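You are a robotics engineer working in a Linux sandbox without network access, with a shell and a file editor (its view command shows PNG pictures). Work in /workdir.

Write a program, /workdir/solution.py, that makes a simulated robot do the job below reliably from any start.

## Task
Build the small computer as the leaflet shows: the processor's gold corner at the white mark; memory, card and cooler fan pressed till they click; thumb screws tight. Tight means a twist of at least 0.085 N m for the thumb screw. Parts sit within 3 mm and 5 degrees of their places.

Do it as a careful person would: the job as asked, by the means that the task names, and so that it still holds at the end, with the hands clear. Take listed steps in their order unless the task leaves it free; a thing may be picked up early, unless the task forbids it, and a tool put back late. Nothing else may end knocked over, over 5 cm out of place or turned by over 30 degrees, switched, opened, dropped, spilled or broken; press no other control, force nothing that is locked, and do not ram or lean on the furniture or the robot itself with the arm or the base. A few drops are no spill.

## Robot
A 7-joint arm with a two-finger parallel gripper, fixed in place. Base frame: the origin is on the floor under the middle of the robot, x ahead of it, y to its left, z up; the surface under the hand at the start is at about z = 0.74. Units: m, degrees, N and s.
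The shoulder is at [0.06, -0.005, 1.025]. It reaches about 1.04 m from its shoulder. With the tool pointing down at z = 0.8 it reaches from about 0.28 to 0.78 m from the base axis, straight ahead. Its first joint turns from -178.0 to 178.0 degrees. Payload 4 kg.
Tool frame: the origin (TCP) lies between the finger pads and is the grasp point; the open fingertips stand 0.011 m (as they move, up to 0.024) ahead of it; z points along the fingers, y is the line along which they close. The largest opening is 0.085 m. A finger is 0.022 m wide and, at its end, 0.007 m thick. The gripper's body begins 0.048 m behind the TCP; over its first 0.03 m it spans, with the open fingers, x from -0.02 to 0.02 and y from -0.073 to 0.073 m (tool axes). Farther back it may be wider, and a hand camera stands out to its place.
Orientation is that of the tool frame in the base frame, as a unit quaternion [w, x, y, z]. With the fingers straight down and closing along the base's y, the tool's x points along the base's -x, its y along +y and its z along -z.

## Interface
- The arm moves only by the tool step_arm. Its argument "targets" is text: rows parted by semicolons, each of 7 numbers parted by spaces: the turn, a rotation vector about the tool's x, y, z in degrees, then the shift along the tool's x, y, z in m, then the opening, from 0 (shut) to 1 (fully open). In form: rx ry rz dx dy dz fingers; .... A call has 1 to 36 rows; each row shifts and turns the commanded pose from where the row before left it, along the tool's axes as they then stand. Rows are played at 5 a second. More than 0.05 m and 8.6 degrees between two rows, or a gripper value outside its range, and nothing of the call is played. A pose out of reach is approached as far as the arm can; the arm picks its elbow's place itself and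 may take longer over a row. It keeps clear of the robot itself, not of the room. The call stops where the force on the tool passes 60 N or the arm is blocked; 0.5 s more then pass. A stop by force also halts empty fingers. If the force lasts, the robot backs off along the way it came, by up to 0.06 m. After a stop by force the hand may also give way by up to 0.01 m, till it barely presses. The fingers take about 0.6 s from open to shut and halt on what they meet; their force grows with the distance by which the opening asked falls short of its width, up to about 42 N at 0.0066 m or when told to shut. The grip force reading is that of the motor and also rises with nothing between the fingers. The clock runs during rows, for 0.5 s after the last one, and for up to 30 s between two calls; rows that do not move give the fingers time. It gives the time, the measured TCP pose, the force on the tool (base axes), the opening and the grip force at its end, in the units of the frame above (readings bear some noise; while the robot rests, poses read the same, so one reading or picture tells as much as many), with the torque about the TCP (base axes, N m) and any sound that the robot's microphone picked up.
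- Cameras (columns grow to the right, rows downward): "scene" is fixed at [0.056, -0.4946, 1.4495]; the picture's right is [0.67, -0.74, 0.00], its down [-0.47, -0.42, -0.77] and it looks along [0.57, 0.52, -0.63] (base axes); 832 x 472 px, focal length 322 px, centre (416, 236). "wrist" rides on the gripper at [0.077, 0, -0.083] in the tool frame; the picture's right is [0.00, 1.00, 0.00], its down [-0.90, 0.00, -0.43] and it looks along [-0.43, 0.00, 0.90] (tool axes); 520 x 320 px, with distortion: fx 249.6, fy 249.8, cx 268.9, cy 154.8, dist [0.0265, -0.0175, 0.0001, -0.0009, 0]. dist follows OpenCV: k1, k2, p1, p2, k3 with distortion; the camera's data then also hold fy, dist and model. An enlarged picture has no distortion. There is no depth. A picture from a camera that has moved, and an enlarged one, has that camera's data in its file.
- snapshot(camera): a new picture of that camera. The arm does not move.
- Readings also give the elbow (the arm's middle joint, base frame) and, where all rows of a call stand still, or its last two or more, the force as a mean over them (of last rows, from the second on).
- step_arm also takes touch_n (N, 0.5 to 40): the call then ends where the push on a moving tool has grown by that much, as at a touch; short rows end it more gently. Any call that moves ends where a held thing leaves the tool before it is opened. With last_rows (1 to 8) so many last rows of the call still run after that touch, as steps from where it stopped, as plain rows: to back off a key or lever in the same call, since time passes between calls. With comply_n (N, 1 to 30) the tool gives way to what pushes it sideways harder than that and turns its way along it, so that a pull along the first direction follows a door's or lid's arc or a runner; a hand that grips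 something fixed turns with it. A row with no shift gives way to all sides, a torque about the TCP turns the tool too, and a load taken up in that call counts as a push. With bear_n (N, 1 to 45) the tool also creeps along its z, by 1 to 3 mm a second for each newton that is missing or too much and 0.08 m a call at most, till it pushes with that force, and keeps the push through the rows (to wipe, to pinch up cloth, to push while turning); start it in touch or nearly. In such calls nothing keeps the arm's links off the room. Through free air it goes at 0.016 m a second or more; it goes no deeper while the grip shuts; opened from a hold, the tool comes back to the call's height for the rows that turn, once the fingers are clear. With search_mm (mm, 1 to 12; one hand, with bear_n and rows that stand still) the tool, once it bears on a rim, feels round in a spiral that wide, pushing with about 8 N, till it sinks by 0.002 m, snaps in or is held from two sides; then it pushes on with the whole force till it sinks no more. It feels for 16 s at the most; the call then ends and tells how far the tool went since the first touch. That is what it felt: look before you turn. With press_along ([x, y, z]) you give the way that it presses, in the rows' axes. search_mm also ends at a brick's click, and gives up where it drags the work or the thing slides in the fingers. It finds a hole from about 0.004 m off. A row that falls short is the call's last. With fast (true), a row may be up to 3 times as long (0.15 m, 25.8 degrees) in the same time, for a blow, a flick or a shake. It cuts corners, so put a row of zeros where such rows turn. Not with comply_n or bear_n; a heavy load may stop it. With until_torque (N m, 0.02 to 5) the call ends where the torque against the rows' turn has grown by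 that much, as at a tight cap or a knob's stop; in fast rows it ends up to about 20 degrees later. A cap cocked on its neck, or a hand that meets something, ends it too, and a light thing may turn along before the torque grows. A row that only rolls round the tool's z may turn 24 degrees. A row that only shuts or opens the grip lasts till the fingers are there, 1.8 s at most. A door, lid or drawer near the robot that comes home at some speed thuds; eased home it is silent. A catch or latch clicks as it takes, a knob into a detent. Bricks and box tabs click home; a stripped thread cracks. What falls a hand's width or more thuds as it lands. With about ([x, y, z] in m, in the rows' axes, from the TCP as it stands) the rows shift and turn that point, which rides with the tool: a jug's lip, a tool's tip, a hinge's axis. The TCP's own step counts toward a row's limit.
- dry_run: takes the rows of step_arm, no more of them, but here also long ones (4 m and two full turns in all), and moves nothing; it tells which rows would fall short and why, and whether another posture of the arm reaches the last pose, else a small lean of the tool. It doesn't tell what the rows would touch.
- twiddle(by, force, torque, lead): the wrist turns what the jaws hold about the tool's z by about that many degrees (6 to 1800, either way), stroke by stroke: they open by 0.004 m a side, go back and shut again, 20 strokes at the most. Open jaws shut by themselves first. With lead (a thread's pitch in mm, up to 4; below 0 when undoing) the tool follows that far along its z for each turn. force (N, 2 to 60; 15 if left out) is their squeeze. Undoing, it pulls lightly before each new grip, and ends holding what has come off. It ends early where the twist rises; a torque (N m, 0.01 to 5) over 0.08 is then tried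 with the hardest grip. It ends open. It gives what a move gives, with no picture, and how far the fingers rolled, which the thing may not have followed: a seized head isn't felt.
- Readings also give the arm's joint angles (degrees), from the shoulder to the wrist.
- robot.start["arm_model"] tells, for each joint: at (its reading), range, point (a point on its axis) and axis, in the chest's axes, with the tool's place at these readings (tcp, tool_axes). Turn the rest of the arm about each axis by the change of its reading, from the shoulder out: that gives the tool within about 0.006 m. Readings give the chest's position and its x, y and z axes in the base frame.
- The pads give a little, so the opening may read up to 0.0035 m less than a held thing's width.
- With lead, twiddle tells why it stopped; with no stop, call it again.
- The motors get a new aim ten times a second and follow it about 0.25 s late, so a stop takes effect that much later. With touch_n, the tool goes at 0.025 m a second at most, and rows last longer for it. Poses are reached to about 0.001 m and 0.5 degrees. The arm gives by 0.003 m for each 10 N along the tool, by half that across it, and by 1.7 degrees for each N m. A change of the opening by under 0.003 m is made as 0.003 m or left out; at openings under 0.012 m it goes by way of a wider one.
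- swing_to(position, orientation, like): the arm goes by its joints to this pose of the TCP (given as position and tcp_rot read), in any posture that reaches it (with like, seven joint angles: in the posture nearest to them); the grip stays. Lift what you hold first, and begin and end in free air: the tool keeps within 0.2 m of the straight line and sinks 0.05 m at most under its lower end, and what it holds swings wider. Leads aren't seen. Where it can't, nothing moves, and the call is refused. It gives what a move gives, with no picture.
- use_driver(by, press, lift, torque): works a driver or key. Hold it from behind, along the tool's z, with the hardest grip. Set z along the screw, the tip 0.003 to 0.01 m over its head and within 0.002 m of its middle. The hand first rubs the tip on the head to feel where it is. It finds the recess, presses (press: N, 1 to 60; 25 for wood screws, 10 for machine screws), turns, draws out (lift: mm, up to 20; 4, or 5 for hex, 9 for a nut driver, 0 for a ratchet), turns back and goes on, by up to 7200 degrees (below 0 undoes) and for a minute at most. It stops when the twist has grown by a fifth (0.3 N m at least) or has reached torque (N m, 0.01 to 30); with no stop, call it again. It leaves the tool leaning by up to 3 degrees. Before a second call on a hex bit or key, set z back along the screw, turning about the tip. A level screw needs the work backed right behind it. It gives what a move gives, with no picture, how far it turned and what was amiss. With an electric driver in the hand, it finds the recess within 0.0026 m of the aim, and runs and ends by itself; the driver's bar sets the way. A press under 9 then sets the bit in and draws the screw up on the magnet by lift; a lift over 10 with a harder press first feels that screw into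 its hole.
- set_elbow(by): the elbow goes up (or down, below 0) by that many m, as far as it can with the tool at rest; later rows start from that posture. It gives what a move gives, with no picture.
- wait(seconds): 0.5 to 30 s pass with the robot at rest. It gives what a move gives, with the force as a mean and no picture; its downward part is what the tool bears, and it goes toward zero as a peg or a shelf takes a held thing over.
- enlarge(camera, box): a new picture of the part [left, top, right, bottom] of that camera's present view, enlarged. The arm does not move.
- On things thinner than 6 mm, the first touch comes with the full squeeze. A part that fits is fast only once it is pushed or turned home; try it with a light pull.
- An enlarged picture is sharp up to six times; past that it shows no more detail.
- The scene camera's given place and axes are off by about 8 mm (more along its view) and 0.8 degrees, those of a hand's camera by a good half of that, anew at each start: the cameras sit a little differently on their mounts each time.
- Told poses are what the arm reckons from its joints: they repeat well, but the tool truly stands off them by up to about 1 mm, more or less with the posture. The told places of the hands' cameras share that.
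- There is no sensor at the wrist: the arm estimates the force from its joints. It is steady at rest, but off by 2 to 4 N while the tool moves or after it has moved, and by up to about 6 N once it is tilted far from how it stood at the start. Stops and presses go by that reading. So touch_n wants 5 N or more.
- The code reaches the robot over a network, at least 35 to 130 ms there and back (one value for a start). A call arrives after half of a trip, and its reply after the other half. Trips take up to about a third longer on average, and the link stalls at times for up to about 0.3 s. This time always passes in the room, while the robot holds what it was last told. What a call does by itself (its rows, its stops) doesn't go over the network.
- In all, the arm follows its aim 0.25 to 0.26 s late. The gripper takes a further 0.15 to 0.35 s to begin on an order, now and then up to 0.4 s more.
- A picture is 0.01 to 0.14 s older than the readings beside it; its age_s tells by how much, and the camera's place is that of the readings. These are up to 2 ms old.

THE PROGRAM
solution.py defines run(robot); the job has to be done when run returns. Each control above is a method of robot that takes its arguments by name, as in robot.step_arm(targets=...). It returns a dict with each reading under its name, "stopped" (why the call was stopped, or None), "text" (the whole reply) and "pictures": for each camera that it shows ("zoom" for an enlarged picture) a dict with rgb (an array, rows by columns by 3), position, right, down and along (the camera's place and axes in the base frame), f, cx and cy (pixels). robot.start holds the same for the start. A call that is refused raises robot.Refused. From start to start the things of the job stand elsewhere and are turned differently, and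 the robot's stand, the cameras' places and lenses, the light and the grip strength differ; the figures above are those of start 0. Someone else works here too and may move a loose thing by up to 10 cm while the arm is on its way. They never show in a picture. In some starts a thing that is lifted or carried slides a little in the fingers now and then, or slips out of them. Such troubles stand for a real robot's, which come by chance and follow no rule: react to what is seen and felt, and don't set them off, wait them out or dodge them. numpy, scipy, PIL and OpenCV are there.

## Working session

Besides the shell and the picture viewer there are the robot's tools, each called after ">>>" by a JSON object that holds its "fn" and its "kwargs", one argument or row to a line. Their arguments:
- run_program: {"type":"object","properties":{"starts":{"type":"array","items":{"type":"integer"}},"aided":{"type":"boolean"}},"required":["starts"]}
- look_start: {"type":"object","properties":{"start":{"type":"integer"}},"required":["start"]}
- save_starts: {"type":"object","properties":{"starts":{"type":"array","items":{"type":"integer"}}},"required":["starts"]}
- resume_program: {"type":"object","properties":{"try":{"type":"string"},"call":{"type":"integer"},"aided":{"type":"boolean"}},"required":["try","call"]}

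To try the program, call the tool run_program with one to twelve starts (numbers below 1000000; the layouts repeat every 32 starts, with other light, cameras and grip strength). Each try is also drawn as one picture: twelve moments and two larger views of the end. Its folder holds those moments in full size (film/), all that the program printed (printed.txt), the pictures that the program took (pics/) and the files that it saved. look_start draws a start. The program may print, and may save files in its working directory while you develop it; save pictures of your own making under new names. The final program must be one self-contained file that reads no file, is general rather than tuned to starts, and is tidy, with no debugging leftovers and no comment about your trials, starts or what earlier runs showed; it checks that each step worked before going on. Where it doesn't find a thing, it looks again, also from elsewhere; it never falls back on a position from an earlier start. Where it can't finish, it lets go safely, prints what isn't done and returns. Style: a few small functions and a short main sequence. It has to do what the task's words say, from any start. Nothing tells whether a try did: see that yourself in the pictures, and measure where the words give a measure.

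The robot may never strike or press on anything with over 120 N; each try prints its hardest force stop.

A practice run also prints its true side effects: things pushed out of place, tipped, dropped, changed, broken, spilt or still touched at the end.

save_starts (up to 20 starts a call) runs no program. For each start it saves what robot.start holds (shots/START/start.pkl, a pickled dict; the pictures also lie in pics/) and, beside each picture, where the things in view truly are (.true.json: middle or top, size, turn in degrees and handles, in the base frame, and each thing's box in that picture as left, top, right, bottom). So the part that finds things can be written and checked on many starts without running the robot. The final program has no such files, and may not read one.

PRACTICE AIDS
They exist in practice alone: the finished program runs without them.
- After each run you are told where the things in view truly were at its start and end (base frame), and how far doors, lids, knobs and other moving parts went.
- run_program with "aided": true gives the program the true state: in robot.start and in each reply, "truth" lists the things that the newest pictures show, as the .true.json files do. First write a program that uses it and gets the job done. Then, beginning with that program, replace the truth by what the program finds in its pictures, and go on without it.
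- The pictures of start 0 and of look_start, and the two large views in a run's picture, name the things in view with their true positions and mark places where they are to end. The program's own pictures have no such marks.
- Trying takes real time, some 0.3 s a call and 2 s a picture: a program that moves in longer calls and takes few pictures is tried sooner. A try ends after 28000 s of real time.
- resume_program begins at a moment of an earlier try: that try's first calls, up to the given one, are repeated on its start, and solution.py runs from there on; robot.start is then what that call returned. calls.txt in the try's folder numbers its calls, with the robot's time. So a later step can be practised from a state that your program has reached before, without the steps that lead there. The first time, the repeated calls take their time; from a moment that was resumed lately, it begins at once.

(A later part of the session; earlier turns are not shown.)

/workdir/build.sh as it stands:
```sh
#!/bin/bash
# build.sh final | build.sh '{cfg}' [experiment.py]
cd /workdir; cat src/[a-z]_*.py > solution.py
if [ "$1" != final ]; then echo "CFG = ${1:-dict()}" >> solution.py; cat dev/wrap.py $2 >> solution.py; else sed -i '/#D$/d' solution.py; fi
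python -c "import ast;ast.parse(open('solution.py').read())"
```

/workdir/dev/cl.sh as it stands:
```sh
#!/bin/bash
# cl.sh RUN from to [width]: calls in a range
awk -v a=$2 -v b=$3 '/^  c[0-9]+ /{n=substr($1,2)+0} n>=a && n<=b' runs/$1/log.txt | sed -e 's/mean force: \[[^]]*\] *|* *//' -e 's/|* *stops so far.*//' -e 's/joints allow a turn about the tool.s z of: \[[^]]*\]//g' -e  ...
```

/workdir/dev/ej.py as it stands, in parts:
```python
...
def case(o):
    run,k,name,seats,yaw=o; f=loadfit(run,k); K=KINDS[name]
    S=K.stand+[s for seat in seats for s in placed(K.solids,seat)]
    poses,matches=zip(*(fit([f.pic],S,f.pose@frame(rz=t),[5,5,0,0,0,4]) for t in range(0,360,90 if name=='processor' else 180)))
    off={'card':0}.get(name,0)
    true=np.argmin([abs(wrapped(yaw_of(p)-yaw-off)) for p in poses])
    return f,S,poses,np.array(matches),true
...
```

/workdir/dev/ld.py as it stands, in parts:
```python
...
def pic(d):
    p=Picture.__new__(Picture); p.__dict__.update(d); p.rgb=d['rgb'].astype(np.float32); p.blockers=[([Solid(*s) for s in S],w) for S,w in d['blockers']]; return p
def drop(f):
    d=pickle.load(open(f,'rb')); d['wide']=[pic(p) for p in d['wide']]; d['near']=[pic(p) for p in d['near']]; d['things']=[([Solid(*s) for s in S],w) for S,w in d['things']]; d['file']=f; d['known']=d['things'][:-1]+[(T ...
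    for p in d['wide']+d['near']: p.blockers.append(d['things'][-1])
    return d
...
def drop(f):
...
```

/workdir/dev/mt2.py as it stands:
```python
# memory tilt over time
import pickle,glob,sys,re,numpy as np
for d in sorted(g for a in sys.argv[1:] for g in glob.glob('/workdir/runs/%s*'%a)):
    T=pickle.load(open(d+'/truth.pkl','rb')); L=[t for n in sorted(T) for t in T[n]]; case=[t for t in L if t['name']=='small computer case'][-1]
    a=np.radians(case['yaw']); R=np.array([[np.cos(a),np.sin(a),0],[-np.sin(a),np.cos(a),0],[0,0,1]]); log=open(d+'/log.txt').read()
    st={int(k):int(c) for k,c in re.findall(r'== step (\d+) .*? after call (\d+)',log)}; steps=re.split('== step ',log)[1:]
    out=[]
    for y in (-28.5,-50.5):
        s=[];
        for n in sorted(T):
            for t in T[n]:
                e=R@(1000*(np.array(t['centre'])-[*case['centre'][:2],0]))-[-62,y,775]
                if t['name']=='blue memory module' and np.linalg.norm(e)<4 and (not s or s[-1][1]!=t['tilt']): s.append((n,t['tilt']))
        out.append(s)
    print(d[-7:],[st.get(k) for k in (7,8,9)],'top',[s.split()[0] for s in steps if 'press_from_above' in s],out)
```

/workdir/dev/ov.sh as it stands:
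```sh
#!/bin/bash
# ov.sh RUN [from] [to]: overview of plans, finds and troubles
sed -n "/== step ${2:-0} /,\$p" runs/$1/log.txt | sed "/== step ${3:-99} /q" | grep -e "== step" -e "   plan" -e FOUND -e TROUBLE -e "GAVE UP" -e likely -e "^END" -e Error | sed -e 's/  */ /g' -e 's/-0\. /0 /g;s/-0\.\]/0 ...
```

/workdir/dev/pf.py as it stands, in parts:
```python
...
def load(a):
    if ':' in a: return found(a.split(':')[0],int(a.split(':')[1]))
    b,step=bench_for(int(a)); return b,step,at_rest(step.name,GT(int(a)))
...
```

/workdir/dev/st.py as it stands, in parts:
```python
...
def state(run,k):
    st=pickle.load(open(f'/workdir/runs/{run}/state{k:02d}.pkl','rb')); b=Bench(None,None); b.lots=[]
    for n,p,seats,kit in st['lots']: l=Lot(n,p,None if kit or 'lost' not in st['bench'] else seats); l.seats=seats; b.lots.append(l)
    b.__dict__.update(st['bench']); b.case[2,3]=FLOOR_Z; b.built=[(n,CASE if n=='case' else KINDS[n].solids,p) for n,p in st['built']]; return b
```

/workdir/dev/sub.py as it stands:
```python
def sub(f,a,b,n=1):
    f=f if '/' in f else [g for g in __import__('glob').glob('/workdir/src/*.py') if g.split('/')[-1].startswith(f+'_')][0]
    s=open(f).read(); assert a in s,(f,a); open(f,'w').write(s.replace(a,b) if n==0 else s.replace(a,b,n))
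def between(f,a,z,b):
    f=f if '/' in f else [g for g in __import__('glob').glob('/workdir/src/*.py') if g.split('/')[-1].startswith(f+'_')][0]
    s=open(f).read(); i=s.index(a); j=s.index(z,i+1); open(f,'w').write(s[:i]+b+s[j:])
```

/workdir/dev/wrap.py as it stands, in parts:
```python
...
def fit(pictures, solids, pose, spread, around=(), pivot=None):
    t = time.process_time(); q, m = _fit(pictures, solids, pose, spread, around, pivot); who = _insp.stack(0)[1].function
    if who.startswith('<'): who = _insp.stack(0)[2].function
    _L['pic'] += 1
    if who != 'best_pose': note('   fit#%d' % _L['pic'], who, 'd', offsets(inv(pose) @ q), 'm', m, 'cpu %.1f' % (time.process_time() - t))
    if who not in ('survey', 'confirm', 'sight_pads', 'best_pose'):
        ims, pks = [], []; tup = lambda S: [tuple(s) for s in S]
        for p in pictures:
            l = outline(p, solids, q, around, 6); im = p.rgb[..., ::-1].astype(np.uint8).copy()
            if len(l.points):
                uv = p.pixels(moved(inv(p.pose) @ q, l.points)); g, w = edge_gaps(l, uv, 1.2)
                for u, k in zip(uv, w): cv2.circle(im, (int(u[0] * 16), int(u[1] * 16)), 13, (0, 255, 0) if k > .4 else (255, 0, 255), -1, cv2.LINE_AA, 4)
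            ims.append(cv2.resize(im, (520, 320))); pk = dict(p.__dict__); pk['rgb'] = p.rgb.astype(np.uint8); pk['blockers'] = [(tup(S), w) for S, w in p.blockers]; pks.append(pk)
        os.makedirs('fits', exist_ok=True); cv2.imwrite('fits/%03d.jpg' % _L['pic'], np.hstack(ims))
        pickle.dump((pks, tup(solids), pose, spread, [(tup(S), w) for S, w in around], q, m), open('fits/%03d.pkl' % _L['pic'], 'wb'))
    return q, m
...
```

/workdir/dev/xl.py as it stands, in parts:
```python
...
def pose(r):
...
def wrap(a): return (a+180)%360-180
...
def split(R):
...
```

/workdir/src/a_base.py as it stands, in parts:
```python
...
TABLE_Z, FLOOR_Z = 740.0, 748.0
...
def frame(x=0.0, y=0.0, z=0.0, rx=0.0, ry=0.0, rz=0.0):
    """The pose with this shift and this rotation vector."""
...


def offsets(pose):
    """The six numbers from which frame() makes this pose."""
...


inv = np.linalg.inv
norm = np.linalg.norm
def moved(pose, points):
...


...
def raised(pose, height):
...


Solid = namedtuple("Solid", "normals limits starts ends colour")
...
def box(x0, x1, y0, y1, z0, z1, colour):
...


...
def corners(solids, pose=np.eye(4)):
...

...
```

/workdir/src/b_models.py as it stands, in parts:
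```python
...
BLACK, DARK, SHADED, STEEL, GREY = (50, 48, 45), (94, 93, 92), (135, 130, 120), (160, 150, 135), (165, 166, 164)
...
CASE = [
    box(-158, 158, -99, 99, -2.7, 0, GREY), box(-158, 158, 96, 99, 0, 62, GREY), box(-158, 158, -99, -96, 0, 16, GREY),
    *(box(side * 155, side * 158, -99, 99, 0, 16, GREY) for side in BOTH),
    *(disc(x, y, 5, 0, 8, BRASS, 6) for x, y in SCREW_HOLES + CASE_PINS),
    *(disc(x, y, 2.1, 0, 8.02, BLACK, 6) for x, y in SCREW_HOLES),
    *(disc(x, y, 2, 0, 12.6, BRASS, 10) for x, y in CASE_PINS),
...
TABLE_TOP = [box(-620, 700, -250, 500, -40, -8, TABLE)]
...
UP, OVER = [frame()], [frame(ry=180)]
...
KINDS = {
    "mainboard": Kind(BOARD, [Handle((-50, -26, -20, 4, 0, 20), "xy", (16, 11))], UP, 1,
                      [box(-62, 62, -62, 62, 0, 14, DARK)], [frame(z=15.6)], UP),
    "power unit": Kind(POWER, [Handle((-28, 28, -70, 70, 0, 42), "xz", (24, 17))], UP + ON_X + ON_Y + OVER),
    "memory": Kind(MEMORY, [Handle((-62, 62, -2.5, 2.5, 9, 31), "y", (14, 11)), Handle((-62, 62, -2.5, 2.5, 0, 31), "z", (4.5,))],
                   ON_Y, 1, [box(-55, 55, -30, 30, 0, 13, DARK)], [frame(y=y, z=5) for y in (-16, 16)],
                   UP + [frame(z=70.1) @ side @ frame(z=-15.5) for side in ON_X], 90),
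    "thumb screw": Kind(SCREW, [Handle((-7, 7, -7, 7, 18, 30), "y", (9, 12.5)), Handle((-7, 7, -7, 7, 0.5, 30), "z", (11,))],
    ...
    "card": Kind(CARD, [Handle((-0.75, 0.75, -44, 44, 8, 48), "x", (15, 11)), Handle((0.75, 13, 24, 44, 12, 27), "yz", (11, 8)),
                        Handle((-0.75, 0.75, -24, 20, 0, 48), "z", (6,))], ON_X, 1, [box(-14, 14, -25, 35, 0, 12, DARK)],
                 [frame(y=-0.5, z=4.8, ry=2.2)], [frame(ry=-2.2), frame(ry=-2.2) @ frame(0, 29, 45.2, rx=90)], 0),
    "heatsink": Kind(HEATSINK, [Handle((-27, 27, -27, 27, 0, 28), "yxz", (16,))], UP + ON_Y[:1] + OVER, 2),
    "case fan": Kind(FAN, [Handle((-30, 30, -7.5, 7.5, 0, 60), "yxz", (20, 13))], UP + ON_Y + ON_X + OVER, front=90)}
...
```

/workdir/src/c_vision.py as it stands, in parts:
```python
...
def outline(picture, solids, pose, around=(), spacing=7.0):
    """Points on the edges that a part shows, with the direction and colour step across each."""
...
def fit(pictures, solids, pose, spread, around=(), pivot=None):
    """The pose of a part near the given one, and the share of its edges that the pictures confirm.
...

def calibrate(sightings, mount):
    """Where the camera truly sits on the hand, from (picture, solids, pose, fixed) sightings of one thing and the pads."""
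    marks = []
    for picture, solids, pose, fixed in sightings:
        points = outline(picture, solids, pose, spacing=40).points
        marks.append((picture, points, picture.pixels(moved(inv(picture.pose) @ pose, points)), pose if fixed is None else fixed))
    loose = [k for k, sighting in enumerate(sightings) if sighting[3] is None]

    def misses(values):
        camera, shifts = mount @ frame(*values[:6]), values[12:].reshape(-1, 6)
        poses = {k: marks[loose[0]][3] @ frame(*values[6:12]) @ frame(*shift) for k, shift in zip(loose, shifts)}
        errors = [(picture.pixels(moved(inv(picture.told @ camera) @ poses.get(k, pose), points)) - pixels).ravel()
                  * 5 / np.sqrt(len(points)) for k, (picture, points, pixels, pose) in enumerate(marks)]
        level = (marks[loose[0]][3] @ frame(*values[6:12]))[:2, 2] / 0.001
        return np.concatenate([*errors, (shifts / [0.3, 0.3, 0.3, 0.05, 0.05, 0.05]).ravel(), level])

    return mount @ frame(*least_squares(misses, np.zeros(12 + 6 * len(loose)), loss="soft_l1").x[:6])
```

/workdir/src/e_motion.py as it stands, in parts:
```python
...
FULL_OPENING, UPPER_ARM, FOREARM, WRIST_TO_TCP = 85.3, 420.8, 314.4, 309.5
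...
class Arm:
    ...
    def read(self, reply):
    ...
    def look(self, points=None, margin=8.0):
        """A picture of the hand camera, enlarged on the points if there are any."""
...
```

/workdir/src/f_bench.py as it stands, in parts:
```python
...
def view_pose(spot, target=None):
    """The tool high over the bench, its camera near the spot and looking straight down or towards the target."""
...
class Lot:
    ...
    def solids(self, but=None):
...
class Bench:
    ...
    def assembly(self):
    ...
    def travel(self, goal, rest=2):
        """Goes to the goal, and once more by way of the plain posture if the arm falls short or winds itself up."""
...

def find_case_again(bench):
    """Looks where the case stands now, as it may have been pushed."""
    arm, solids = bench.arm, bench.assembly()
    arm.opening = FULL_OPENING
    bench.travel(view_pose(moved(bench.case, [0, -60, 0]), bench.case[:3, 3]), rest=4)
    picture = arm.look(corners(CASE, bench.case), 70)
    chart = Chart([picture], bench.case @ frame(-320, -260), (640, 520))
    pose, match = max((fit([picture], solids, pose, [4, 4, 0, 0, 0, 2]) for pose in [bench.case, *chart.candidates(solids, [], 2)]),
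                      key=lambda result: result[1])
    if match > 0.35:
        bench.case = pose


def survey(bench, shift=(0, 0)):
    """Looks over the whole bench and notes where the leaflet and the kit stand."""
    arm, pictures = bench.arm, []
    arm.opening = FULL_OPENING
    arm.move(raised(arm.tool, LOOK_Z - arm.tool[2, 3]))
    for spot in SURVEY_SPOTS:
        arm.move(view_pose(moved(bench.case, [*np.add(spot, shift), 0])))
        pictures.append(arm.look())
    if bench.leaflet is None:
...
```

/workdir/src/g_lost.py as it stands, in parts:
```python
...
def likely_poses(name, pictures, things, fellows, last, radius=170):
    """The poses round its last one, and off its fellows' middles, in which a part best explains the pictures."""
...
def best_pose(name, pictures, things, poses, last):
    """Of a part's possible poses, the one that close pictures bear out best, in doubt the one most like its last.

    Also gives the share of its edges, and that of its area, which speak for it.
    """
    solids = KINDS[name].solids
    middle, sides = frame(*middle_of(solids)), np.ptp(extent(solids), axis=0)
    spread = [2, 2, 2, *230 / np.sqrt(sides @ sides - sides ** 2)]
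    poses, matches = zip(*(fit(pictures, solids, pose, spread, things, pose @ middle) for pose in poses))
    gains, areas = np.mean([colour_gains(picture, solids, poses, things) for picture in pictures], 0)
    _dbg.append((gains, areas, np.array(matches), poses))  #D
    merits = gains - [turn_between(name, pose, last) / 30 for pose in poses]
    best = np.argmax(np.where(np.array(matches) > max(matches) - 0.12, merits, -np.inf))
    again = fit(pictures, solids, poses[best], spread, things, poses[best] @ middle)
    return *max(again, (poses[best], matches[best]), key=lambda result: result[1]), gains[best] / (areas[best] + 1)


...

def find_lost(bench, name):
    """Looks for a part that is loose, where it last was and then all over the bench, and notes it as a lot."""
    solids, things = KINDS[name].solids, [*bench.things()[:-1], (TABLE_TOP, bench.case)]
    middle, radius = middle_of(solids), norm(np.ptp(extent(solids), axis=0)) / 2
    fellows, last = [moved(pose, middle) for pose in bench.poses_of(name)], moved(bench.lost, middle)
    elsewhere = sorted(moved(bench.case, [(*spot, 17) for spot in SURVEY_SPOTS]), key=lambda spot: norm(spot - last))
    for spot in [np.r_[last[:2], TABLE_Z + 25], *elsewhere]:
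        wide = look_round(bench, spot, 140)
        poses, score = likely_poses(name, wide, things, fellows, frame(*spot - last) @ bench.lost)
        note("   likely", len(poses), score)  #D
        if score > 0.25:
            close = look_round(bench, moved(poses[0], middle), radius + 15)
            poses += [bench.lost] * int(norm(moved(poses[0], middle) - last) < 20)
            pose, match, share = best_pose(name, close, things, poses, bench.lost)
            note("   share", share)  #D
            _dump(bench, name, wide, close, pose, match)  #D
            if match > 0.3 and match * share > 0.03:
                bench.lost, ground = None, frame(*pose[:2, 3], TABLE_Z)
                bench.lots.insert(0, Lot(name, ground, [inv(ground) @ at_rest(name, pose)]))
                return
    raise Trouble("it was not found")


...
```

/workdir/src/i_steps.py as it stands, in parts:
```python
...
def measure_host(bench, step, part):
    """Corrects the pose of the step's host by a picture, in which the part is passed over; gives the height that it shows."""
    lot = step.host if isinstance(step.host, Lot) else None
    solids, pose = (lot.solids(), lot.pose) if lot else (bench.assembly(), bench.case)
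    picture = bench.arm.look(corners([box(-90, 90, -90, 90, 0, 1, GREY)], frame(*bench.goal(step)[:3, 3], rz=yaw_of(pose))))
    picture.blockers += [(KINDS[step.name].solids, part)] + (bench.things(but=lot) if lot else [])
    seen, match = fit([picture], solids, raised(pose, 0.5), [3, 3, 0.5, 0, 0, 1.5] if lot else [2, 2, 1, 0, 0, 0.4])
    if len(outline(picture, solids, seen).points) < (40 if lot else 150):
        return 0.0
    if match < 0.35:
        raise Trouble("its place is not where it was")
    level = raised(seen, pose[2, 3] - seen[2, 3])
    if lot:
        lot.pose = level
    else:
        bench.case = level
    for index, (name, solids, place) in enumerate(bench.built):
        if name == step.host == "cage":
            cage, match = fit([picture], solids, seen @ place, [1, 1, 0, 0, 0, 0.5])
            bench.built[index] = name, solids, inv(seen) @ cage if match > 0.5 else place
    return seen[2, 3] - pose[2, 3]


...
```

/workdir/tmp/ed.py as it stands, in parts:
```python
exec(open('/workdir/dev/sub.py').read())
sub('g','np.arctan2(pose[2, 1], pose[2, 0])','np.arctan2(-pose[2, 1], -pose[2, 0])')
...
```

```bash
cd /workdir && python - <<'E'
import glob,re,collections
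C=collections.Counter()
for f in sorted(g for r in ('024','028','031','034') for g in glob.glob('/workdir/runs/%s*/log.txt'%r)):
    o=[]
    for s in re.split('== step ',open(f).read())[1:]:
        n=s.count('left the tool')
        if n: o.append((s.split()[0],s.split()[1],n)); C[s.split()[1]]+=1
    if o: print(f.split('/')[-2],' '.join('%s:%s(%d)'%x for x in o))
print(C)
E
grep -n "fit#" runs/035_start32/log.txt | sed -n 3,12p | cut -c1-120; python - <<'E'
import pickle
T=pickle.load(open('/workdir/runs/035_start32/truth.pkl','rb'))
for n in (404,405,412): print(n,[(t['name'],t['centre'],t['yaw'],t['tilt'],t.get('size')) for t in T.get(n,[]) if 'memory' in t['name']])
E
```

```text
024_start0 4:heatsink(2)
024_start4 1:thumb(2) 6:card(2)
028_start0 4:heatsink(2)
028_start10 3:processor(2)
028_start12 3:processor(2)
028_start7 6:card(2) 8:memory(8) 11:thumb(2) 14:drive(2)
028_start9 8:memory(6)
031_start11 9:power(2)
031_start17 3:processor(2)
031_start3 3:processor(2) 6:card(2)
031_start7 1:thumb(2)
034_start32 3:processor(2) 8:memory(2)
034_start34 9:power(2)
034_start35 7:memory(2) 8:memory(2) 12:case(2)
034_start37 3:processor(2) 5:cooler(2)
034_start39 3:processor(2) 10:cage(2)
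034_start40 9:power(2)
Counter({'processor': 7, 'memory': 5, 'thumb': 3, 'card': 3, 'power': 3, 'heatsink': 2, 'drive': 1, 'case': 1, 'cooler': 1, 'cage': 1})
56:   fit#11 measure_held d [ 0.   -0.44 -0.09  0.29  0.   -0.  ] m 0.62 cpu 0.6
57:   fit#12 measure_held d [ 0.17  0.26 -0.16 -0.94  0.   -1.16] m 0.68 cpu 0.6
58:   fit#13 measure_held d [-2.02  0.73 -0.15 -0.18 -0.    0.  ] m 0.71 cpu 0.7
59:   fit#14 measure_held d [-1.02  0.77 -0.16 -0.4  -0.   -0.14] m 0.71 cpu 0.7
60:   fit#15 measure_held d [ 0.99  0.27 -0.13 -1.88 -0.23 -0.27] m 0.78 cpu 0.7
62:   fit#16 measure_host d [-0.88 -3.28 -0.   -0.   -0.   -1.95] m 0.68 cpu 0.1
68:   fit#17 measure_held d [-0.   -0.48 -0.09  0.25 -0.    0.  ] m 0.63 cpu 0.6
69:   fit#18 measure_held d [ 0.15  0.32 -0.15 -0.74  0.01 -1.04] m 0.67 cpu 0.6
70:   fit#19 measure_held d [-2.08  0.72 -0.18 -0.29  0.   -0.  ] m 0.7 cpu 0.7
71:   fit#20 measure_held d [-2.06 -0.05 -0.01  0.07 -0.    0.09] m 0.77 cpu 0.7
404 [('blue memory module', [0.49, 0.119, 0.775], -90.0, 0, [0.133, 0.005, 0.031]), ('blue memory module', [0.362, -0.176, 0.839], 14.0, 90, [0.133, 0.005, 0.031]), ('memory stand', [0.364, -0.175, 0.746], -107.0, 0, [0.11, 0.06, 0.013])]
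405 [('blue memory module', [0.49, 0.119, 0.775], -90.0, 0, [0.133, 0.005, 0.031]), ('blue memory module', [0.363, -0.176, 0.839], 14.0, 90, [0.133, 0.005, 0.031]), ('memory stand', [0.364, -0.175, 0.746], -107.0, 0, [0.11, 0.06, 0.013])]
412 [('blue memory module', [0.49, 0.119, 0.775], -90.0, 0, [0.133, 0.005, 0.031]), ('blue memory module', [0.36, -0.173, 0.84], -48.0, 90, [0.133, 0.005, 0.031]), ('memory stand', [0.364, -0.175, 0.746], -107.0, 0, [0.11, 0.06, 0.013])]
```

```bash
cd /workdir && python - <<'E'
import cv2,numpy as np
d='/workdir/runs/035_start32/fits/'
a=cv2.imread(d+'015.jpg'); b=cv2.imread(d+'016.jpg')
cv2.imwrite('/workdir/tmp/a.png',np.vstack([a[:,:1040],np.hstack([a[:,1040:],b])]))
E
```

```text
(no output)
```

View /workdir/tmp/a.png

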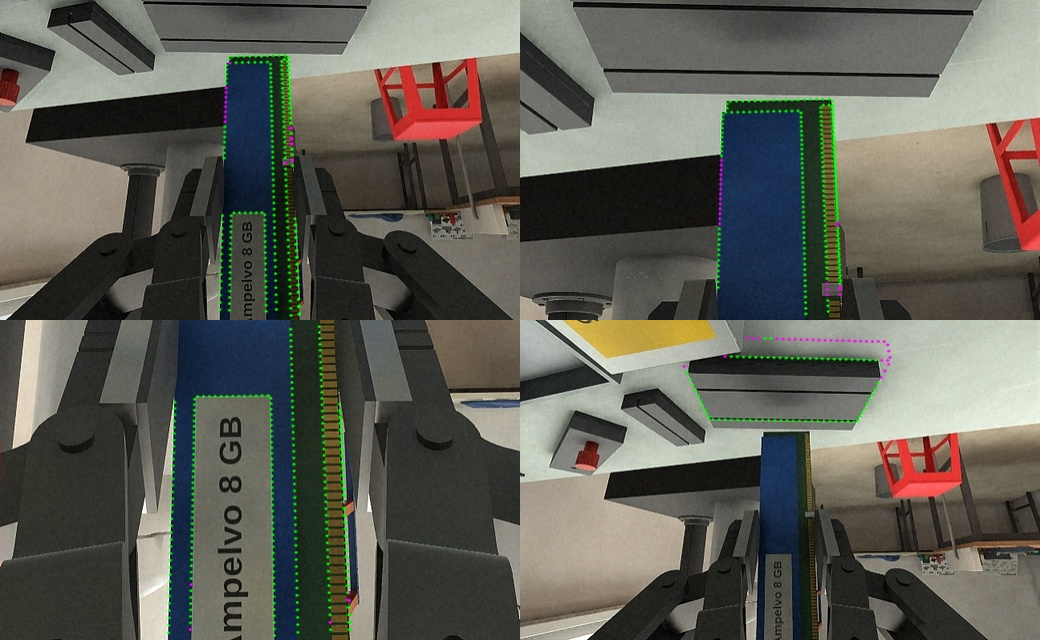

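```bash
cd /workdir; python - <<'E'
exec(open('/workdir/dev/sub.py').read())
sub('b','''ON_Y, 1, [box(-55, 55, -30, 30, 0, 13, DARK)], [frame(y=y, z=5) for y in (-16, 16)],
                   UP +''','''ON_Y, 1, [box(-55, 55, -30, 30, 0, 13, DARK), *(box(-55, 55, y - 0.9, y + 0.9, 5, 13.02, BLACK) for y in (-16, 16))],
                   [frame(y=y, z=5) for y in (-16, 16)], UP +''')
sub('b','''ON_X, 1, [box(-14, 14, -25, 35, 0, 12, DARK)],
''','''ON_X, 1,
                 [box(-14, 14, -25, 35, 0, 12, DARK), box(-0.9, 0.9, -25, 35, 5, 12.02, BLACK)],
''')
sub('g','''def find_lost(bench, name):''','''def refit_lots(bench, pictures, spot):
    """Corrects the poses of those lots round a spot that a falling part has pushed."""
    for lot in bench.lots:
        if lot.pose is not None and lot.solids() and norm(lot.pose[:3, 3] - spot) < 160:
            (_, match), (pose, better) = (fit(pictures, lot.solids(), lot.pose, spread, bench.things(but=lot)[:-1])
                                          for spread in ([0, 0, 0.5, 0, 0, 0], [30, 30, 0.5, 0, 0, 20]))
            note("   refit", lot.name, match, better, offsets(inv(lot.pose) @ pose))  #D
            if better > max(match + 0.1, 0.5):
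                lot.pose = raised(pose, TABLE_Z - pose[2, 3])


def find_lost(bench, name):''')
sub('g','''    solids, things = KINDS[name].solids, [*bench.things()[:-1], (TABLE_TOP, bench.case)]
    middle, radius''','''    solids = KINDS[name].solids
    middle, radius''')
sub('g','''        poses, score = likely_poses(name, wide''','''        refit_lots(bench, wide, spot)
        things = [*bench.things()[:-1], (TABLE_TOP, bench.case)]
        poses, score = likely_poses(name, wide''')
E
cat dev/st.py | cut -c1-220; cat > tmp/s33.py <<'E'
exec(open('/workdir/dev/ev.py').read().split('def one')[0])
note=lambda *a: print(*[np.round(x,2) if not isinstance(x,str) else x for x in a])
for run,k in (('034_start32',2),('034_start32',1),('034_start35',1),('034_start35',2),('034_start35',3),('031_start3',2),('034_start37',2),('034_start39',2),('034_start40',1)):
    try: d=drop('/workdir/runs/%s/lost%02d.pkl'%(run,k)); b=state(run,'find%02d'%k)
    except Exception as e: print(e); continue
    t=time.time(); print(run,d['name']); refit_lots(b,d['wide'],np.r_[d['lost'][:2,3],765]); print('t %.1f'%(time.time()-t))
E
OMP_NUM_THREADS=1 python tmp/s33.py 2>&1 | cut -c1-200 | head -50
```

```text
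# load a saved state offline
import pickle,glob,time,sys,re
for f in sorted(glob.glob('/workdir/src/[a-z]_*.py')): exec(open(f).read())
np.set_printoptions(suppress=True,linewidth=200,precision=2)
def note(*a): pass
def state(run,k):
    st=pickle.load(open(f'/workdir/runs/{run}/state{k:02d}.pkl','rb')); b=Bench(None,None); b.lots=[]
    for n,p,seats,kit in st['lots']: l=Lot(n,p,None if kit or 'lost' not in st['bench'] else seats); l.seats=seats; b.lots.append(l)
    b.__dict__.update(st['bench']); b.case[2,3]=FLOOR_Z; b.built=[(n,CASE if n=='case' else KINDS[n].solids,p) for n,p in st['built']]; return b
Unknown format code 'd' for object of type 'str'
Unknown format code 'd' for object of type 'str'
Unknown format code 'd' for object of type 'str'
Unknown format code 'd' for object of type 'str'
Unknown format code 'd' for object of type 'str'
Unknown format code 'd' for object of type 'str'
Unknown format code 'd' for object of type 'str'
Unknown format code 'd' for object of type 'str'
Unknown format code 'd' for object of type 'str'
```

```bash
cd /workdir && sed -i "s#open(f'/workdir/runs/{run}/state{k:02d}.pkl','rb')#open(f'/workdir/runs/{run}/'+(k if isinstance(k,str) else 'state%02d'%k)+'.pkl','rb')#" dev/st.py && OMP_NUM_THREADS=1 python tmp/s33.py 2>&1 | cut -c1-200 | head -50
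```

```text
034_start32 memory
   refit power unit 0.83 0.85 [-0.24  0.13  0.27  0.   -0.   -0.01]
   refit memory 0.83 0.87 [ 0.01 -0.41  0.2   0.    0.   -0.09]
   refit card 0.78 0.92 [-0.73  0.61  0.21  0.   -0.    0.04]
t 2.9
034_start32 processor
   refit processor 0.87 0.87 [-0.12 -0.01 -0.09 -0.   -0.   -0.02]
   refit heatsink 0.81 0.85 [ 0.95 -0.11  0.6  -0.   -0.    0.27]
t 1.8
034_start35 memory
   refit memory 0.71 0.74 [-0.22  0.03  0.22  0.   -0.   -0.29]
   refit case fan 0.67 0.68 [-0.2   0.23  0.47 -0.    0.   -0.04]
t 2.0
034_start35 memory
   refit memory 0.71 0.74 [-0.13  0.31  0.32 -0.   -0.   -0.04]
   refit case fan 0.69 0.71 [-0.25  0.33  0.51 -0.   -0.   -0.03]
t 1.8
034_start35 case fan
   refit memory 0.41 0.85 [-0.42 -1.68 -0.11  0.   -0.   -0.61]
t 0.9
031_start3 card
   refit thumb screw 0.55 0.65 [ 0.05 -0.68  0.05  0.   -0.   -0.05]
   refit card 0.46 0.54 [ 0.4   0.85  0.07 -0.   -0.    2.11]
t 1.3
034_start37 cooler fan
t 0.0
034_start39 cage
   refit memory 0.88 0.89 [ 0.38 -0.1   0.21  0.    0.   -0.21]
t 0.9
034_start40 power unit
   refit drive 0.74 0.75 [ 0.07 -0.27 -0.27  0.   -0.    0.21]
   refit case fan 0.71 0.73 [ 0.24 -0.02  0.18  0.    0.   -0.52]
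t 2.2
```

```bash
cd /workdir && cat > dev/mv.py <<'E'
# mv.py RUNS: when did stands / the case / leaflet move
import pickle,glob,sys,numpy as np
for d in sorted(g for a in sys.argv[1:] for g in glob.glob('/workdir/runs/%s*'%a)):
    T=pickle.load(open(d+'/truth.pkl','rb')); last={}; o=[]
    for n in sorted(T):
        for t in T[n]:
            if any(w in t['name'] for w in ('stand','rest','computer case','leaflet')):
                c=1000*np.array(t['centre']); p=last.get(t['name'])
                if p is not None and np.linalg.norm(c-p[1])>2.5: o.append('%s %d..%d by %.0f yaw %d'%(t['name'],p[0],n,np.linalg.norm(c-p[1]),t['yaw']-p[2]))
                last[t['name']]=(n,c,t['yaw'])
    if o: print(d.split('/')[-1],o)
E
python dev/mv.py 028 031 033 034 035 | cut -c1-260 | head -20
```

```text
031_start17 ['processor rest 133..134 by 3 yaw 0']
033_start1 ['small computer case 689..690 by 4 yaw 1', 'small computer case 720..721 by 5 yaw 2']
033_start6 ['drive stand 444..450 by 11 yaw -11', 'drive stand 473..474 by 3 yaw -1']
035_start32 ['memory stand 369..370 by 16 yaw -2']
```

```bash
cd /workdir && python - <<'E'
exec(open('/workdir/dev/sub.py').read())
sub('c','''def calibrate(sightings, mount):''','''def refit(pictures, solids, pose, around=()):
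    """Like fit, for a thing on the table that is about where it was unless the pictures clearly show it pushed away."""
    near, far = (fit(pictures, solids, pose, spread, around) for spread in ([2, 2, 1, 0, 0, 0.5], [30, 30, 0.5, 0, 0, 15]))
    return far if far[1] > max(near[1] + 0.1, 0.5) else near


def calibrate(sightings, mount):''')
between('g','def refit_lots','def find_lost','''def refit_lots(bench, pictures, spot):
    """Corrects the poses of the lots round a spot, which a falling part may have pushed."""
    for lot in bench.lots:
        if lot.pose is not None and lot.solids() and norm(lot.pose[:3, 3] - spot) < 160:
            pose, match = refit(pictures, lot.solids(), lot.pose, bench.things(but=lot)[:-1])
            if match > 0.5:
                lot.pose = raised(pose, TABLE_Z - pose[2, 3])


''')
between('f','def find_case_again','def survey','''def find_case_again(bench):
    """Looks where the case stands now, as it may have been pushed."""
    arm = bench.arm
    arm.opening = FULL_OPENING
    bench.travel(view_pose(moved(bench.case, [0, -60, 0]), bench.case[:3, 3]), rest=4)
    pose, match = refit([arm.look(corners(CASE, bench.case), 30)], bench.assembly(), bench.case)
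    if match > 0.35:
        bench.case = raised(pose, FLOOR_Z - pose[2, 3])


''')
sub('i','fit([picture], solids, raised(pose, 0.5), [3, 3, 0.5, 0, 0, 1.5] if lot else [2, 2, 1, 0, 0, 0.4])','refit([picture], solids, raised(pose, 0.5))')
sub('/workdir/dev/wrap.py',"""    if who.startswith('<'): who = _insp.stack(0)[2].function""","""    if who.startswith('<'): who = _insp.stack(0)[2].function
    if who == 'refit': who = _insp.stack(0)[3].function + ('*' if spread[0] > 10 else '')""")
E
cat dev/fp.py | cut -c1-200 | head -8; cat > tmp/s34.py <<'E'
exec(open('/workdir/dev/ld.py').read())
def lf(f):
    pks,S,pose,spread,ar,q,m=pickle.load(open(f,'rb')); return [pic(p) for p in pks],[Solid(*s) for s in S],pose,spread,q,m
P,S,pose,sp,q,m=lf('/workdir/runs/035_start32/fits/016.pkl'); t=time.time()
r,mm=refit(P,KINDS['memory'].stand,pose); print(offsets(r),mm,m,time.time()-t)
rng=np.random.default_rng(0); n=0; bad=[]; miss=[]
for d in sorted(glob.glob('/workdir/runs/034_start3[3-7]')):
    for k,who in re.findall(r'fit#(\d+) (measure_host|find_case_again)',open(d+'/log.txt').read())[::2]:
        P,S,pose,sp,q,m=lf(d+'/fits/%03d.pkl'%int(k))
        if m<.35 or len(outline(P[0],S,q).points)<150: continue
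        r,mm=refit(P,S,pose); n+=1
        if norm((r-q)[:2,3])>.7: bad.append((d[-2:],k,round(norm((r-q)[:2,3]),1),round(m,2),round(mm,2)))
        r,mm=refit(P,S,pose@frame(*rng.uniform(-12,12,2),rz=rng.uniform(-4,4)))
        if norm((r-q)[:2,3])>1: miss.append((d[-2:],k,round(m,2),round(mm,2)))
print(n,'changed',bad); print('missed',len(miss),miss)
E
OMP_NUM_THREADS=1 python tmp/s34.py 2>&1 | sed 's/np.float64//g' | cut -c1-900 | head
```

```text
# load saved fits
import pickle,re,glob,sys,os
exec(open('/workdir/dev/mt.py').read().replace("V=pickle.load","V=0 and pickle.load").replace("+pickle.load(open('/workdir/runs/007_start15/views.pkl','rb'))",""))
for f in ('a_base','b_models','c_vision','d_detect'): exec(open(f'/workdir/src/{f}.py').read())
np.set_printoptions(suppress=True,linewidth=200,precision=2)
class F: pass
def loadfit(run,k):
    pk,S,pose,spread,around,q,m=pickle.load(open(f'/workdir/runs/{run}/fits/{k:03d}.pkl','rb'))
[ 363.63 -174.2   740.16    0.      0.   -106.55] 0.9700341661294306 0.6784896845361618 0.22147274017333984
102 changed [('33', '81', (17.2), (0.35), (0.66)), ('33', '198', (2.2), (0.48), (0.54)), ('34', '216', (1.3), (0.51), (0.56)), ('34', '221', (1.5), (0.53), (0.52)), ('34', '236', (2.7), (0.61), (0.53)), ('34', '241', (1.8), (0.58), (0.6)), ('35', '110', (22.9), (0.36), (0.66)), ('35', '181', (22.7), (0.38), (0.73))]
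missed 16 [('33', '81', (0.35), (0.65)), ('33', '186', (0.79), (0.8)), ('33', '188', (0.8), (0.38)), ('33', '198', (0.48), (0.37)), ('33', '200', (0.61), (0.55)), ('34', '204', (0.9), (0.34)), ('34', '216', (0.51), (0.32)), ('34', '221', (0.53), (0.33)), ('34', '226', (0.51), (0.29)), ('34', '231', (0.6), (0.39)), ('34', '236', (0.61), (0.37)), ('34', '241', (0.58), (0.46)), ('35', '52', (0.65), (0.42)), ('35', '110', (0.36), (0.67)), ('35', '153', (0.69), (0.66)), ('35', '181', (0.38), (0.73))]
```

```bash
cd /workdir && grep -h -e "fit#81 " -e "fit#198 " runs/034_start33/log.txt | cut -c1-120;  grep -h -e "fit#110 " -e "fit#181 " runs/034_start35/log.txt | cut -c1-120; grep -h -e "fit#236 " -e "fit#216 " runs/034_start34/log.txt | cut -c1-120; grep -h "measure_host" runs/034*/log.txt | awk '{print $(NF-2)}' | sort -n | head -30 | tr '\n' ' '; python - <<'E'
import cv2,numpy as np
r=lambda s,k: cv2.imread('/workdir/runs/034_start%d/fits/%03d.jpg'%(s,k))[:,:520]
cv2.imwrite('/workdir/tmp/a.png',np.vstack([np.hstack([r(33,81),r(35,181)]),np.hstack([r(34,236),r(33,198)])]))
E
```

```text
   fit#81 find_case_again d [-3.12 -2.88  0.    0.   -0.   -1.31] m 0.35 cpu 0.4
   fit#198 measure_host d [-0.21 -0.13 -0.   -0.   -0.    0.06] m 0.48 cpu 0.1
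   fit#110 find_case_again d [ 2.52  2.42 -0.    0.    0.    1.99] m 0.36 cpu 0.4
   fit#181 find_case_again d [ 0.72  2.57 -0.    0.    0.    0.81] m 0.38 cpu 0.7
   fit#216 measure_host d [-0.33  0.04 -0.    0.   -0.   -0.05] m 0.51 cpu 0.1
   fit#236 measure_host d [ 0.2  -0.02  0.    0.   -0.   -0.25] m 0.61 cpu 0.1
0.0 0.48 0.48 0.49 0.49 0.5 0.5 0.51 0.51 0.51 0.51 0.53 0.53 0.54 0.56 0.56 0.57 0.57 0.57 0.58 0.58 0.58 0.58 0.58 0.58 0.59 0.59 0.59 0.6 0.6 
```

View /workdir/tmp/a.png

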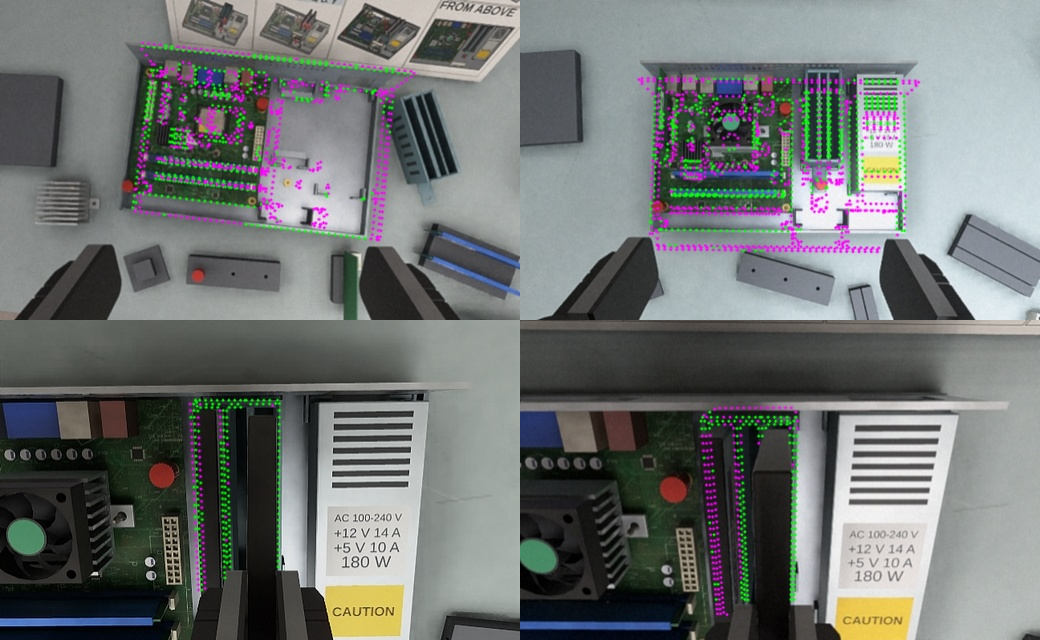

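```bash
cd /workdir && ./build.sh 'dict(count=1, resume="/workdir/runs/034_start32/find02.pkl")' dev/e8.py
```

```text
(no output)
```

>>> {"fn": "resume_program", "kwargs": {
  "try": "034_start32",
  "call": 345,
  "aided": true
}}

```text
start 32: the program ran to its end; ended at 1508 s after 227 calls; force stops 0; side effects: none; picture: runs/036_start32/film.png
truly, at the start (base frame, m): small mainboard middle [0.582, 0.369, 0.768], turned -102.0 degrees; new processor middle [0.318, 0.219, 0.756], turned -98.0 degrees; small heatsink middle [0.412, 0.343, 0.757], turned 149.0 degrees; slim power unit middle [0.51, -0.156, 0.761], turned -93.0 degrees; twin drive cage middle [0.721, -0.215, 0.763], turned 124.0 degrees; small hard drive middle [0.644, -0.339, 0.78], turned -111.0 degrees; small hard drive middle [0.632, -0.371, 0.78], turned -111.0 degrees; white case fan middle [0.409, -0.421, 0.77], turned -38.0 degrees; thumb screw middle [0.32, 0.069, 0.763], turned -62.0 degrees; thumb screw middle [0.34, 0.032, 0.763], turned -62.0 degrees; thumb screw middle [0.359, -0.005, 0.763], turned -62.0 degrees; cooler fan middle [0.416, 0.493, 0.747], turned -117.0 degrees; blue memory module middle [0.364, -0.177, 0.76], turned -105.0 degrees; blue memory module middle [0.395, -0.185, 0.76], turned -105.0 degrees; network card middle [0.353, -0.086, 0.769], turned -90.0 degrees; processor rest middle [0.318, 0.219, 0.747], turned -98.0 degrees
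truly, at the end (base frame, m): small mainboard middle [0.528, 0.125, 0.77], turned -90.0 degrees; small heatsink middle [0.547, 0.112, 0.782], turned -90.0 degrees; slim power unit middle [0.51, -0.156, 0.761], turned -93.0 degrees; twin drive cage middle [0.721, -0.215, 0.763], turned 124.0 degrees; small hard drive middle [0.644, -0.339, 0.78], turned -111.0 degrees; small hard drive middle [0.632, -0.371, 0.78], turned -111.0 degrees; white case fan middle [0.409, -0.421, 0.77], turned -38.0 degrees; thumb screw middle [0.452, 0.202, 0.765], turned -54.0 degrees; thumb screw middle [0.573, 0.048, 0.765], turned -79.0 degrees; thumb screw middle [0.359, -0.005, 0.763], turned -62.0 degrees; cooler fan middle [0.547, 0.112, 0.801], turned -180.0 degrees; blue memory module middle [0.49, 0.119, 0.775], turned -90.0 degrees; blue memory module middle [0.468, 0.119, 0.775], turned -90.0 degrees; network card middle [0.566, 0.187, 0.784], turned -90.0 degrees; small computer case middle [0.519, 0.057, 0.775], turned -90.0 degrees; screw stand middle [0.34, 0.032, 0.748], turned -62.0 degrees
```

```bash
cd /workdir && dev/ov.sh 036_start32 8 9 170 | grep -v likely | head -16; grep -c "^depth" runs/036_start32/log.txt; python dev/mt2.py 036 | cut -c1-200; python dev/mv.py 036 | cut -c1-200; cat dev/pl3.py | cut -c1-240
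```

```text
== step 8 memory after call 346 cpu 0
 FOUND 1 memory [249 -100 8] up [0 -0.05 -1 ] m 0.66 true off [0.5 -1  -0.6] tilt 180 177 yaw -104.0 -104
 plan TABLE [0 -1 0] hold [25.79 -12.52 -14.98] [-0.35 0.53 0.78] lean 37 58 [8.85 10 6.6 20.85] cost 101 cpu 2.3
 FOUND 2 memory [-317 -138 -4] up [0 -1 0.02] m 0.8 true off [0.9 -0.6 -1.6] tilt 90 89 yaw 8.0 8
 plan STAND [-1 0 0] hold [-9.21 -21.14 15.5 ] [0.71 0.71 0 ] lean 45 45 [31 4.5 0 43 ] cost 61 cpu 1.7
TROUBLE Slippedit slipped out of the fingers call 405
 FOUND 3 memory [-317 -138 -6] up [-0.01 -1 -0.04] m 0.75 true off [0.6 -0.3 -0.5] tilt 90 92 yaw 8.0 8
 plan STAND [-1 0 0] hold [-9.21 -21.14 15.5 ] [0.71 0.71 0 ] lean 45 45 [31 4.5 0 43 ] cost 61 cpu 1.7
 FOUND 4 memory [244 -184 67] up [-1 0 0] m 0.84 true off [0.4 -0.6 -0.3] tilt 90 90 yaw 10.0 64
 plan mainboard hold [1.27 0 44.99] [0.61 0 -0.79] lean 52 37 [5 11 0 17] cost 20 cpu 2.0
END real 469 cpu 121
7
start32 [None, 346, None] top ['8'] [[(1, 0)], [(558, 0), (559, 1), (564, 0)]]
036_start32 ['memory stand 373..374 by 30 yaw 24']
# every part on every awkward side on all known benches
src=open('/workdir/dev/pl.py').read(); exec(src[:src.rindex('def one')])
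RUNS={}
for f in sorted(glob.glob('/workdir/runs/0[2-9]*_start*/state01.pkl')): RUNS[int(f.split('start')[1].split('/')[0])%32]=f.split('/')[-2]
def bench_at(run,k):
    b=state(run,1)
    for j,s in enumerate(STEPS[1:k+1],1):
        lot=next(l for l in b.lots if l.name==s.name and l.seats); lot.give_up(min(lot.seats,key=lambda seat:norm((lot.pose@seat)[:3,3]-SHOULDER)))
        if j<k: b.built.append((s.name,KINDS[s.name].solids,inv(b.case)@b.goal(s)))
    return b,STEPS[k]
CASES={'screw':(1,frame(ry=90)),'cpu':(3,OVER[0]),'sink':(4,OVER[0]),'cooler':(5,OVER[0]),'card0':(6,ON_X[0]),'card1':(6,ON_X[1]),'mem0':(7,ON_Y[0]),'mem1':(7,ON_Y[1]),'mem2':(8,ON_Y[0]),'psu':(9,ON_X[0]),'cage':(10,ON_X[0]),'fan0':(12,ON_Y
def two(a):
    s,c=a; k,side=CASES[c]
    try: b,step=bench_at(RUNS[s],k)
    except Exception as e: return s,c,['?']
    spot=list(free_spots(b,60,b.case[:3,3],1))[0]; return s,c,chain(b,step,at_rest(step.name,frame(*spot,rz=37*s)@lying(step.name,side)))
if __name__=='__main__':
    names=sys.argv[1:] or list(CASES)
    with mp.Pool(2) as pool: R=pool.map(two,[(s,c) for c in names for s in sorted(RUNS)],1)
    for c in names: print('%-7s'%c,' '.join('%d:%s'%(s,len(o) if 'GOAL' in o[-1] else o[-1]) for s,d,o in R if d==c))
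    pickle.dump(R,open('/workdir/tmp/pl3.pkl','wb'))
```

```bash
cd /workdir && dev/cl.sh 036_start32 400 406 170 | grep -v -e "fit#" | cut -c1-150 | head -12; grep -A6 "^felt" runs/036_start32/log.txt | grep -e felt -e "grip<take" -e "shift<take" -e "^depth" -e held | cut -c1-130 | tail -9; grep "^depth" runs/036_start32/log.txt | cut -c1-100; python - <<'E'
import pickle
T=pickle.load(open('/workdir/runs/036_start32/truth.pkl','rb'))
for n in (402,403,404,405): print(n,[(t['centre'],t['yaw'],t['tilt']) for t in T.get(n,[]) if 'memory mod' in t['name']])
E
```

```text
 c400 1153s go<move<approach 4 [355.1 371.4 791.2] F [1.4 0.4 2.2] w 34.5 g 0.1 
 c401 1156s go<take 10 t8 [372.2 373.5 767.3] F [1.1 0.9 2.7] w 34.5 g 0.1 
 c402 1157s go<move<align 3 [371.7 374.2 767.7] F [1.9 0.3 2.0] w 34.5 g 0.0 
 c403 1159s shift<take 17 t5 [372. 373.8 764.4] F [1.4 2.1 3.1] w 34.5 g 0.1 STOP stopped in row 8: TOUCH
felt [ 0.63 0.05 -0.49 0.29 -0.08 0.05]
 c404 1161s grip<take 3 [371.5 373.9 764.7] F [1.0 2.7 2.1] w 30.8 g 17.8 
 c405 1163s shift<take 8 t20 [371.2 373.8 783.3] F [3.1 0.7 0.2] w 28.1 g 0.0 STOP stopped in row 6: the held thing left the tool; the commanded pose 
TROUBLE Slipped('it slipped out of the fingers') call 405
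 c406 1164s grip<let_go 3 [371.2 373.8 783.3] F [3.0 0.8 0.3] w 33.1 g 0.1 
  c438 1241s shift<take<move_part 8 {'touch_n': 20} [371.8 374.3 789.6] F [0.7, 2.2, -0.2] M [-0.24, -0.29, -0.05] w 30.8 g 17.4 j
   fit#23 measure_held d [-0.   -0.77 -0.24 -0.7   0.    0.  ] m 0.42 cpu 0.6
   fit#24 measure_held d [ 0.63  0.07 -0.11 -1.81  0.05 -4.5 ] m 0.55 cpu 0.6
   fit#25 measure_held d [ 0.32  1.35 -0.06  0.06 -0.   -0.  ] m 0.45 cpu 0.6
felt [-0.88 -1.3  -0.09  0.03  0.12  0.03]
  c526 1418s grip<take<move_part 3  [ 329.9 -156.3  812.3] F [-0.7, 0.0, -0.1] M [0.08, -0.01, 0.15] w 4.8 g 45.2 j3,7 [58.1, -176
  c527 1421s shift<take<move_part 8 {'touch_n': 20} [ 330.5 -155.7  837.9] F [0.3, -0.4, -0.7] M [-0.02, -0.03, -0.03] w 4.8 g 45.
   fit#85 measure_held d [-0.24  0.1   0.    0.   -0.    0.23] m 0.54 cpu 0.3
   fit#86 measure_held d [ 1.1  -0.39 -1.08  0.   -5.25 -0.4 ] m 0.48 cpu 0.3
depth [-4.76 -0.33  0.06  0.29  0.34 -0.29]
depth [-4.56 -0.09  0.3   0.08 -0.08  0.01]
depth [-4.56 -0.44 -0.87  0.02 -0.12  0.14]
depth [-4.51 -1.23  0.36  0.31 -0.05 -0.16]
depth [-4.62  0.97 -0.48 -0.32 -0.07 -0.06]
depth [-4.43  0.16 -0.38  0.4  -0.08  0.28]
depth [ 0.94  0.1   9.21 -0.07  0.02 -0.34]
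402 [([0.49, 0.119, 0.775], -90.0, 0), ([0.382, 0.375, 0.742], 8.0, 90)]
403 [([0.49, 0.119, 0.775], -90.0, 0), ([0.382, 0.375, 0.742], 8.0, 90)]
404 [([0.49, 0.119, 0.775], -90.0, 0), ([0.381, 0.375, 0.742], 8.0, 90)]
405 [([0.49, 0.119, 0.775], -90.0, 0), ([0.381, 0.375, 0.742], 8.0, 90)]
```

```bash
cd /workdir && python - <<'E'
import glob,re,collections,numpy as np
for f in sorted(g for r in ('028','031','034') for g in glob.glob('/workdir/runs/%s*/log.txt'%r)):
    o=[]; t=open(f).read(); lifts=0
    for s in re.split('== step ',t)[1:]:
        for p in s.split('grip<take')[1:]:
            lifts+=1; h=[np.array(x.split(),float) for x in re.findall(r'^held \[([^\]]*)\]',p,re.M)]
            if 'left the tool' in p: o.append(s.split()[0]+'X')
            elif h and abs(h[0][:3]).max()>2: o.append('%s(%.0f)'%(s.split()[0],h[0][2]))
    print(f.split('/')[-2][1:].replace('_start',':'),lifts,' '.join(o),end=' | ')
E
```

```text
28:0 17 4X | 28:1 15  | 28:10 17 3X | 28:12 16 3X 3(4) 6(-3) | 28:2 15 14(-4) | 28:4 15  | 28:7 27 6X 8X 8X 8X 8X 9(-12) 11X 11(-3) 14X | 28:9 22 5(-6) 8X 8X 8X | 31:11 16 9X 12(-12) | 31:13 15  | 31:14 18  | 31:16 15  | 31:17 16 3X 9(-2) | 31:18 15  | 31:3 17 3X 6X 13(-5) | 31:7 17 1X | 34:32 16 3X 8X | 34:33 15 4(-4) 14(-3) | 34:34 17 9X | 34:35 19 5(-5) 7X 8X 12X | 34:36 15  | 34:37 17 3X 5X | 34:38 16  | 34:39 19 3X 4(-5) 10X 13(-12) | 34:40 18 4(-4) 6(-3) 7(-3) 9X 13(-5) | 34:41 15  | 34:42 16  | 34:43 16  | 
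```

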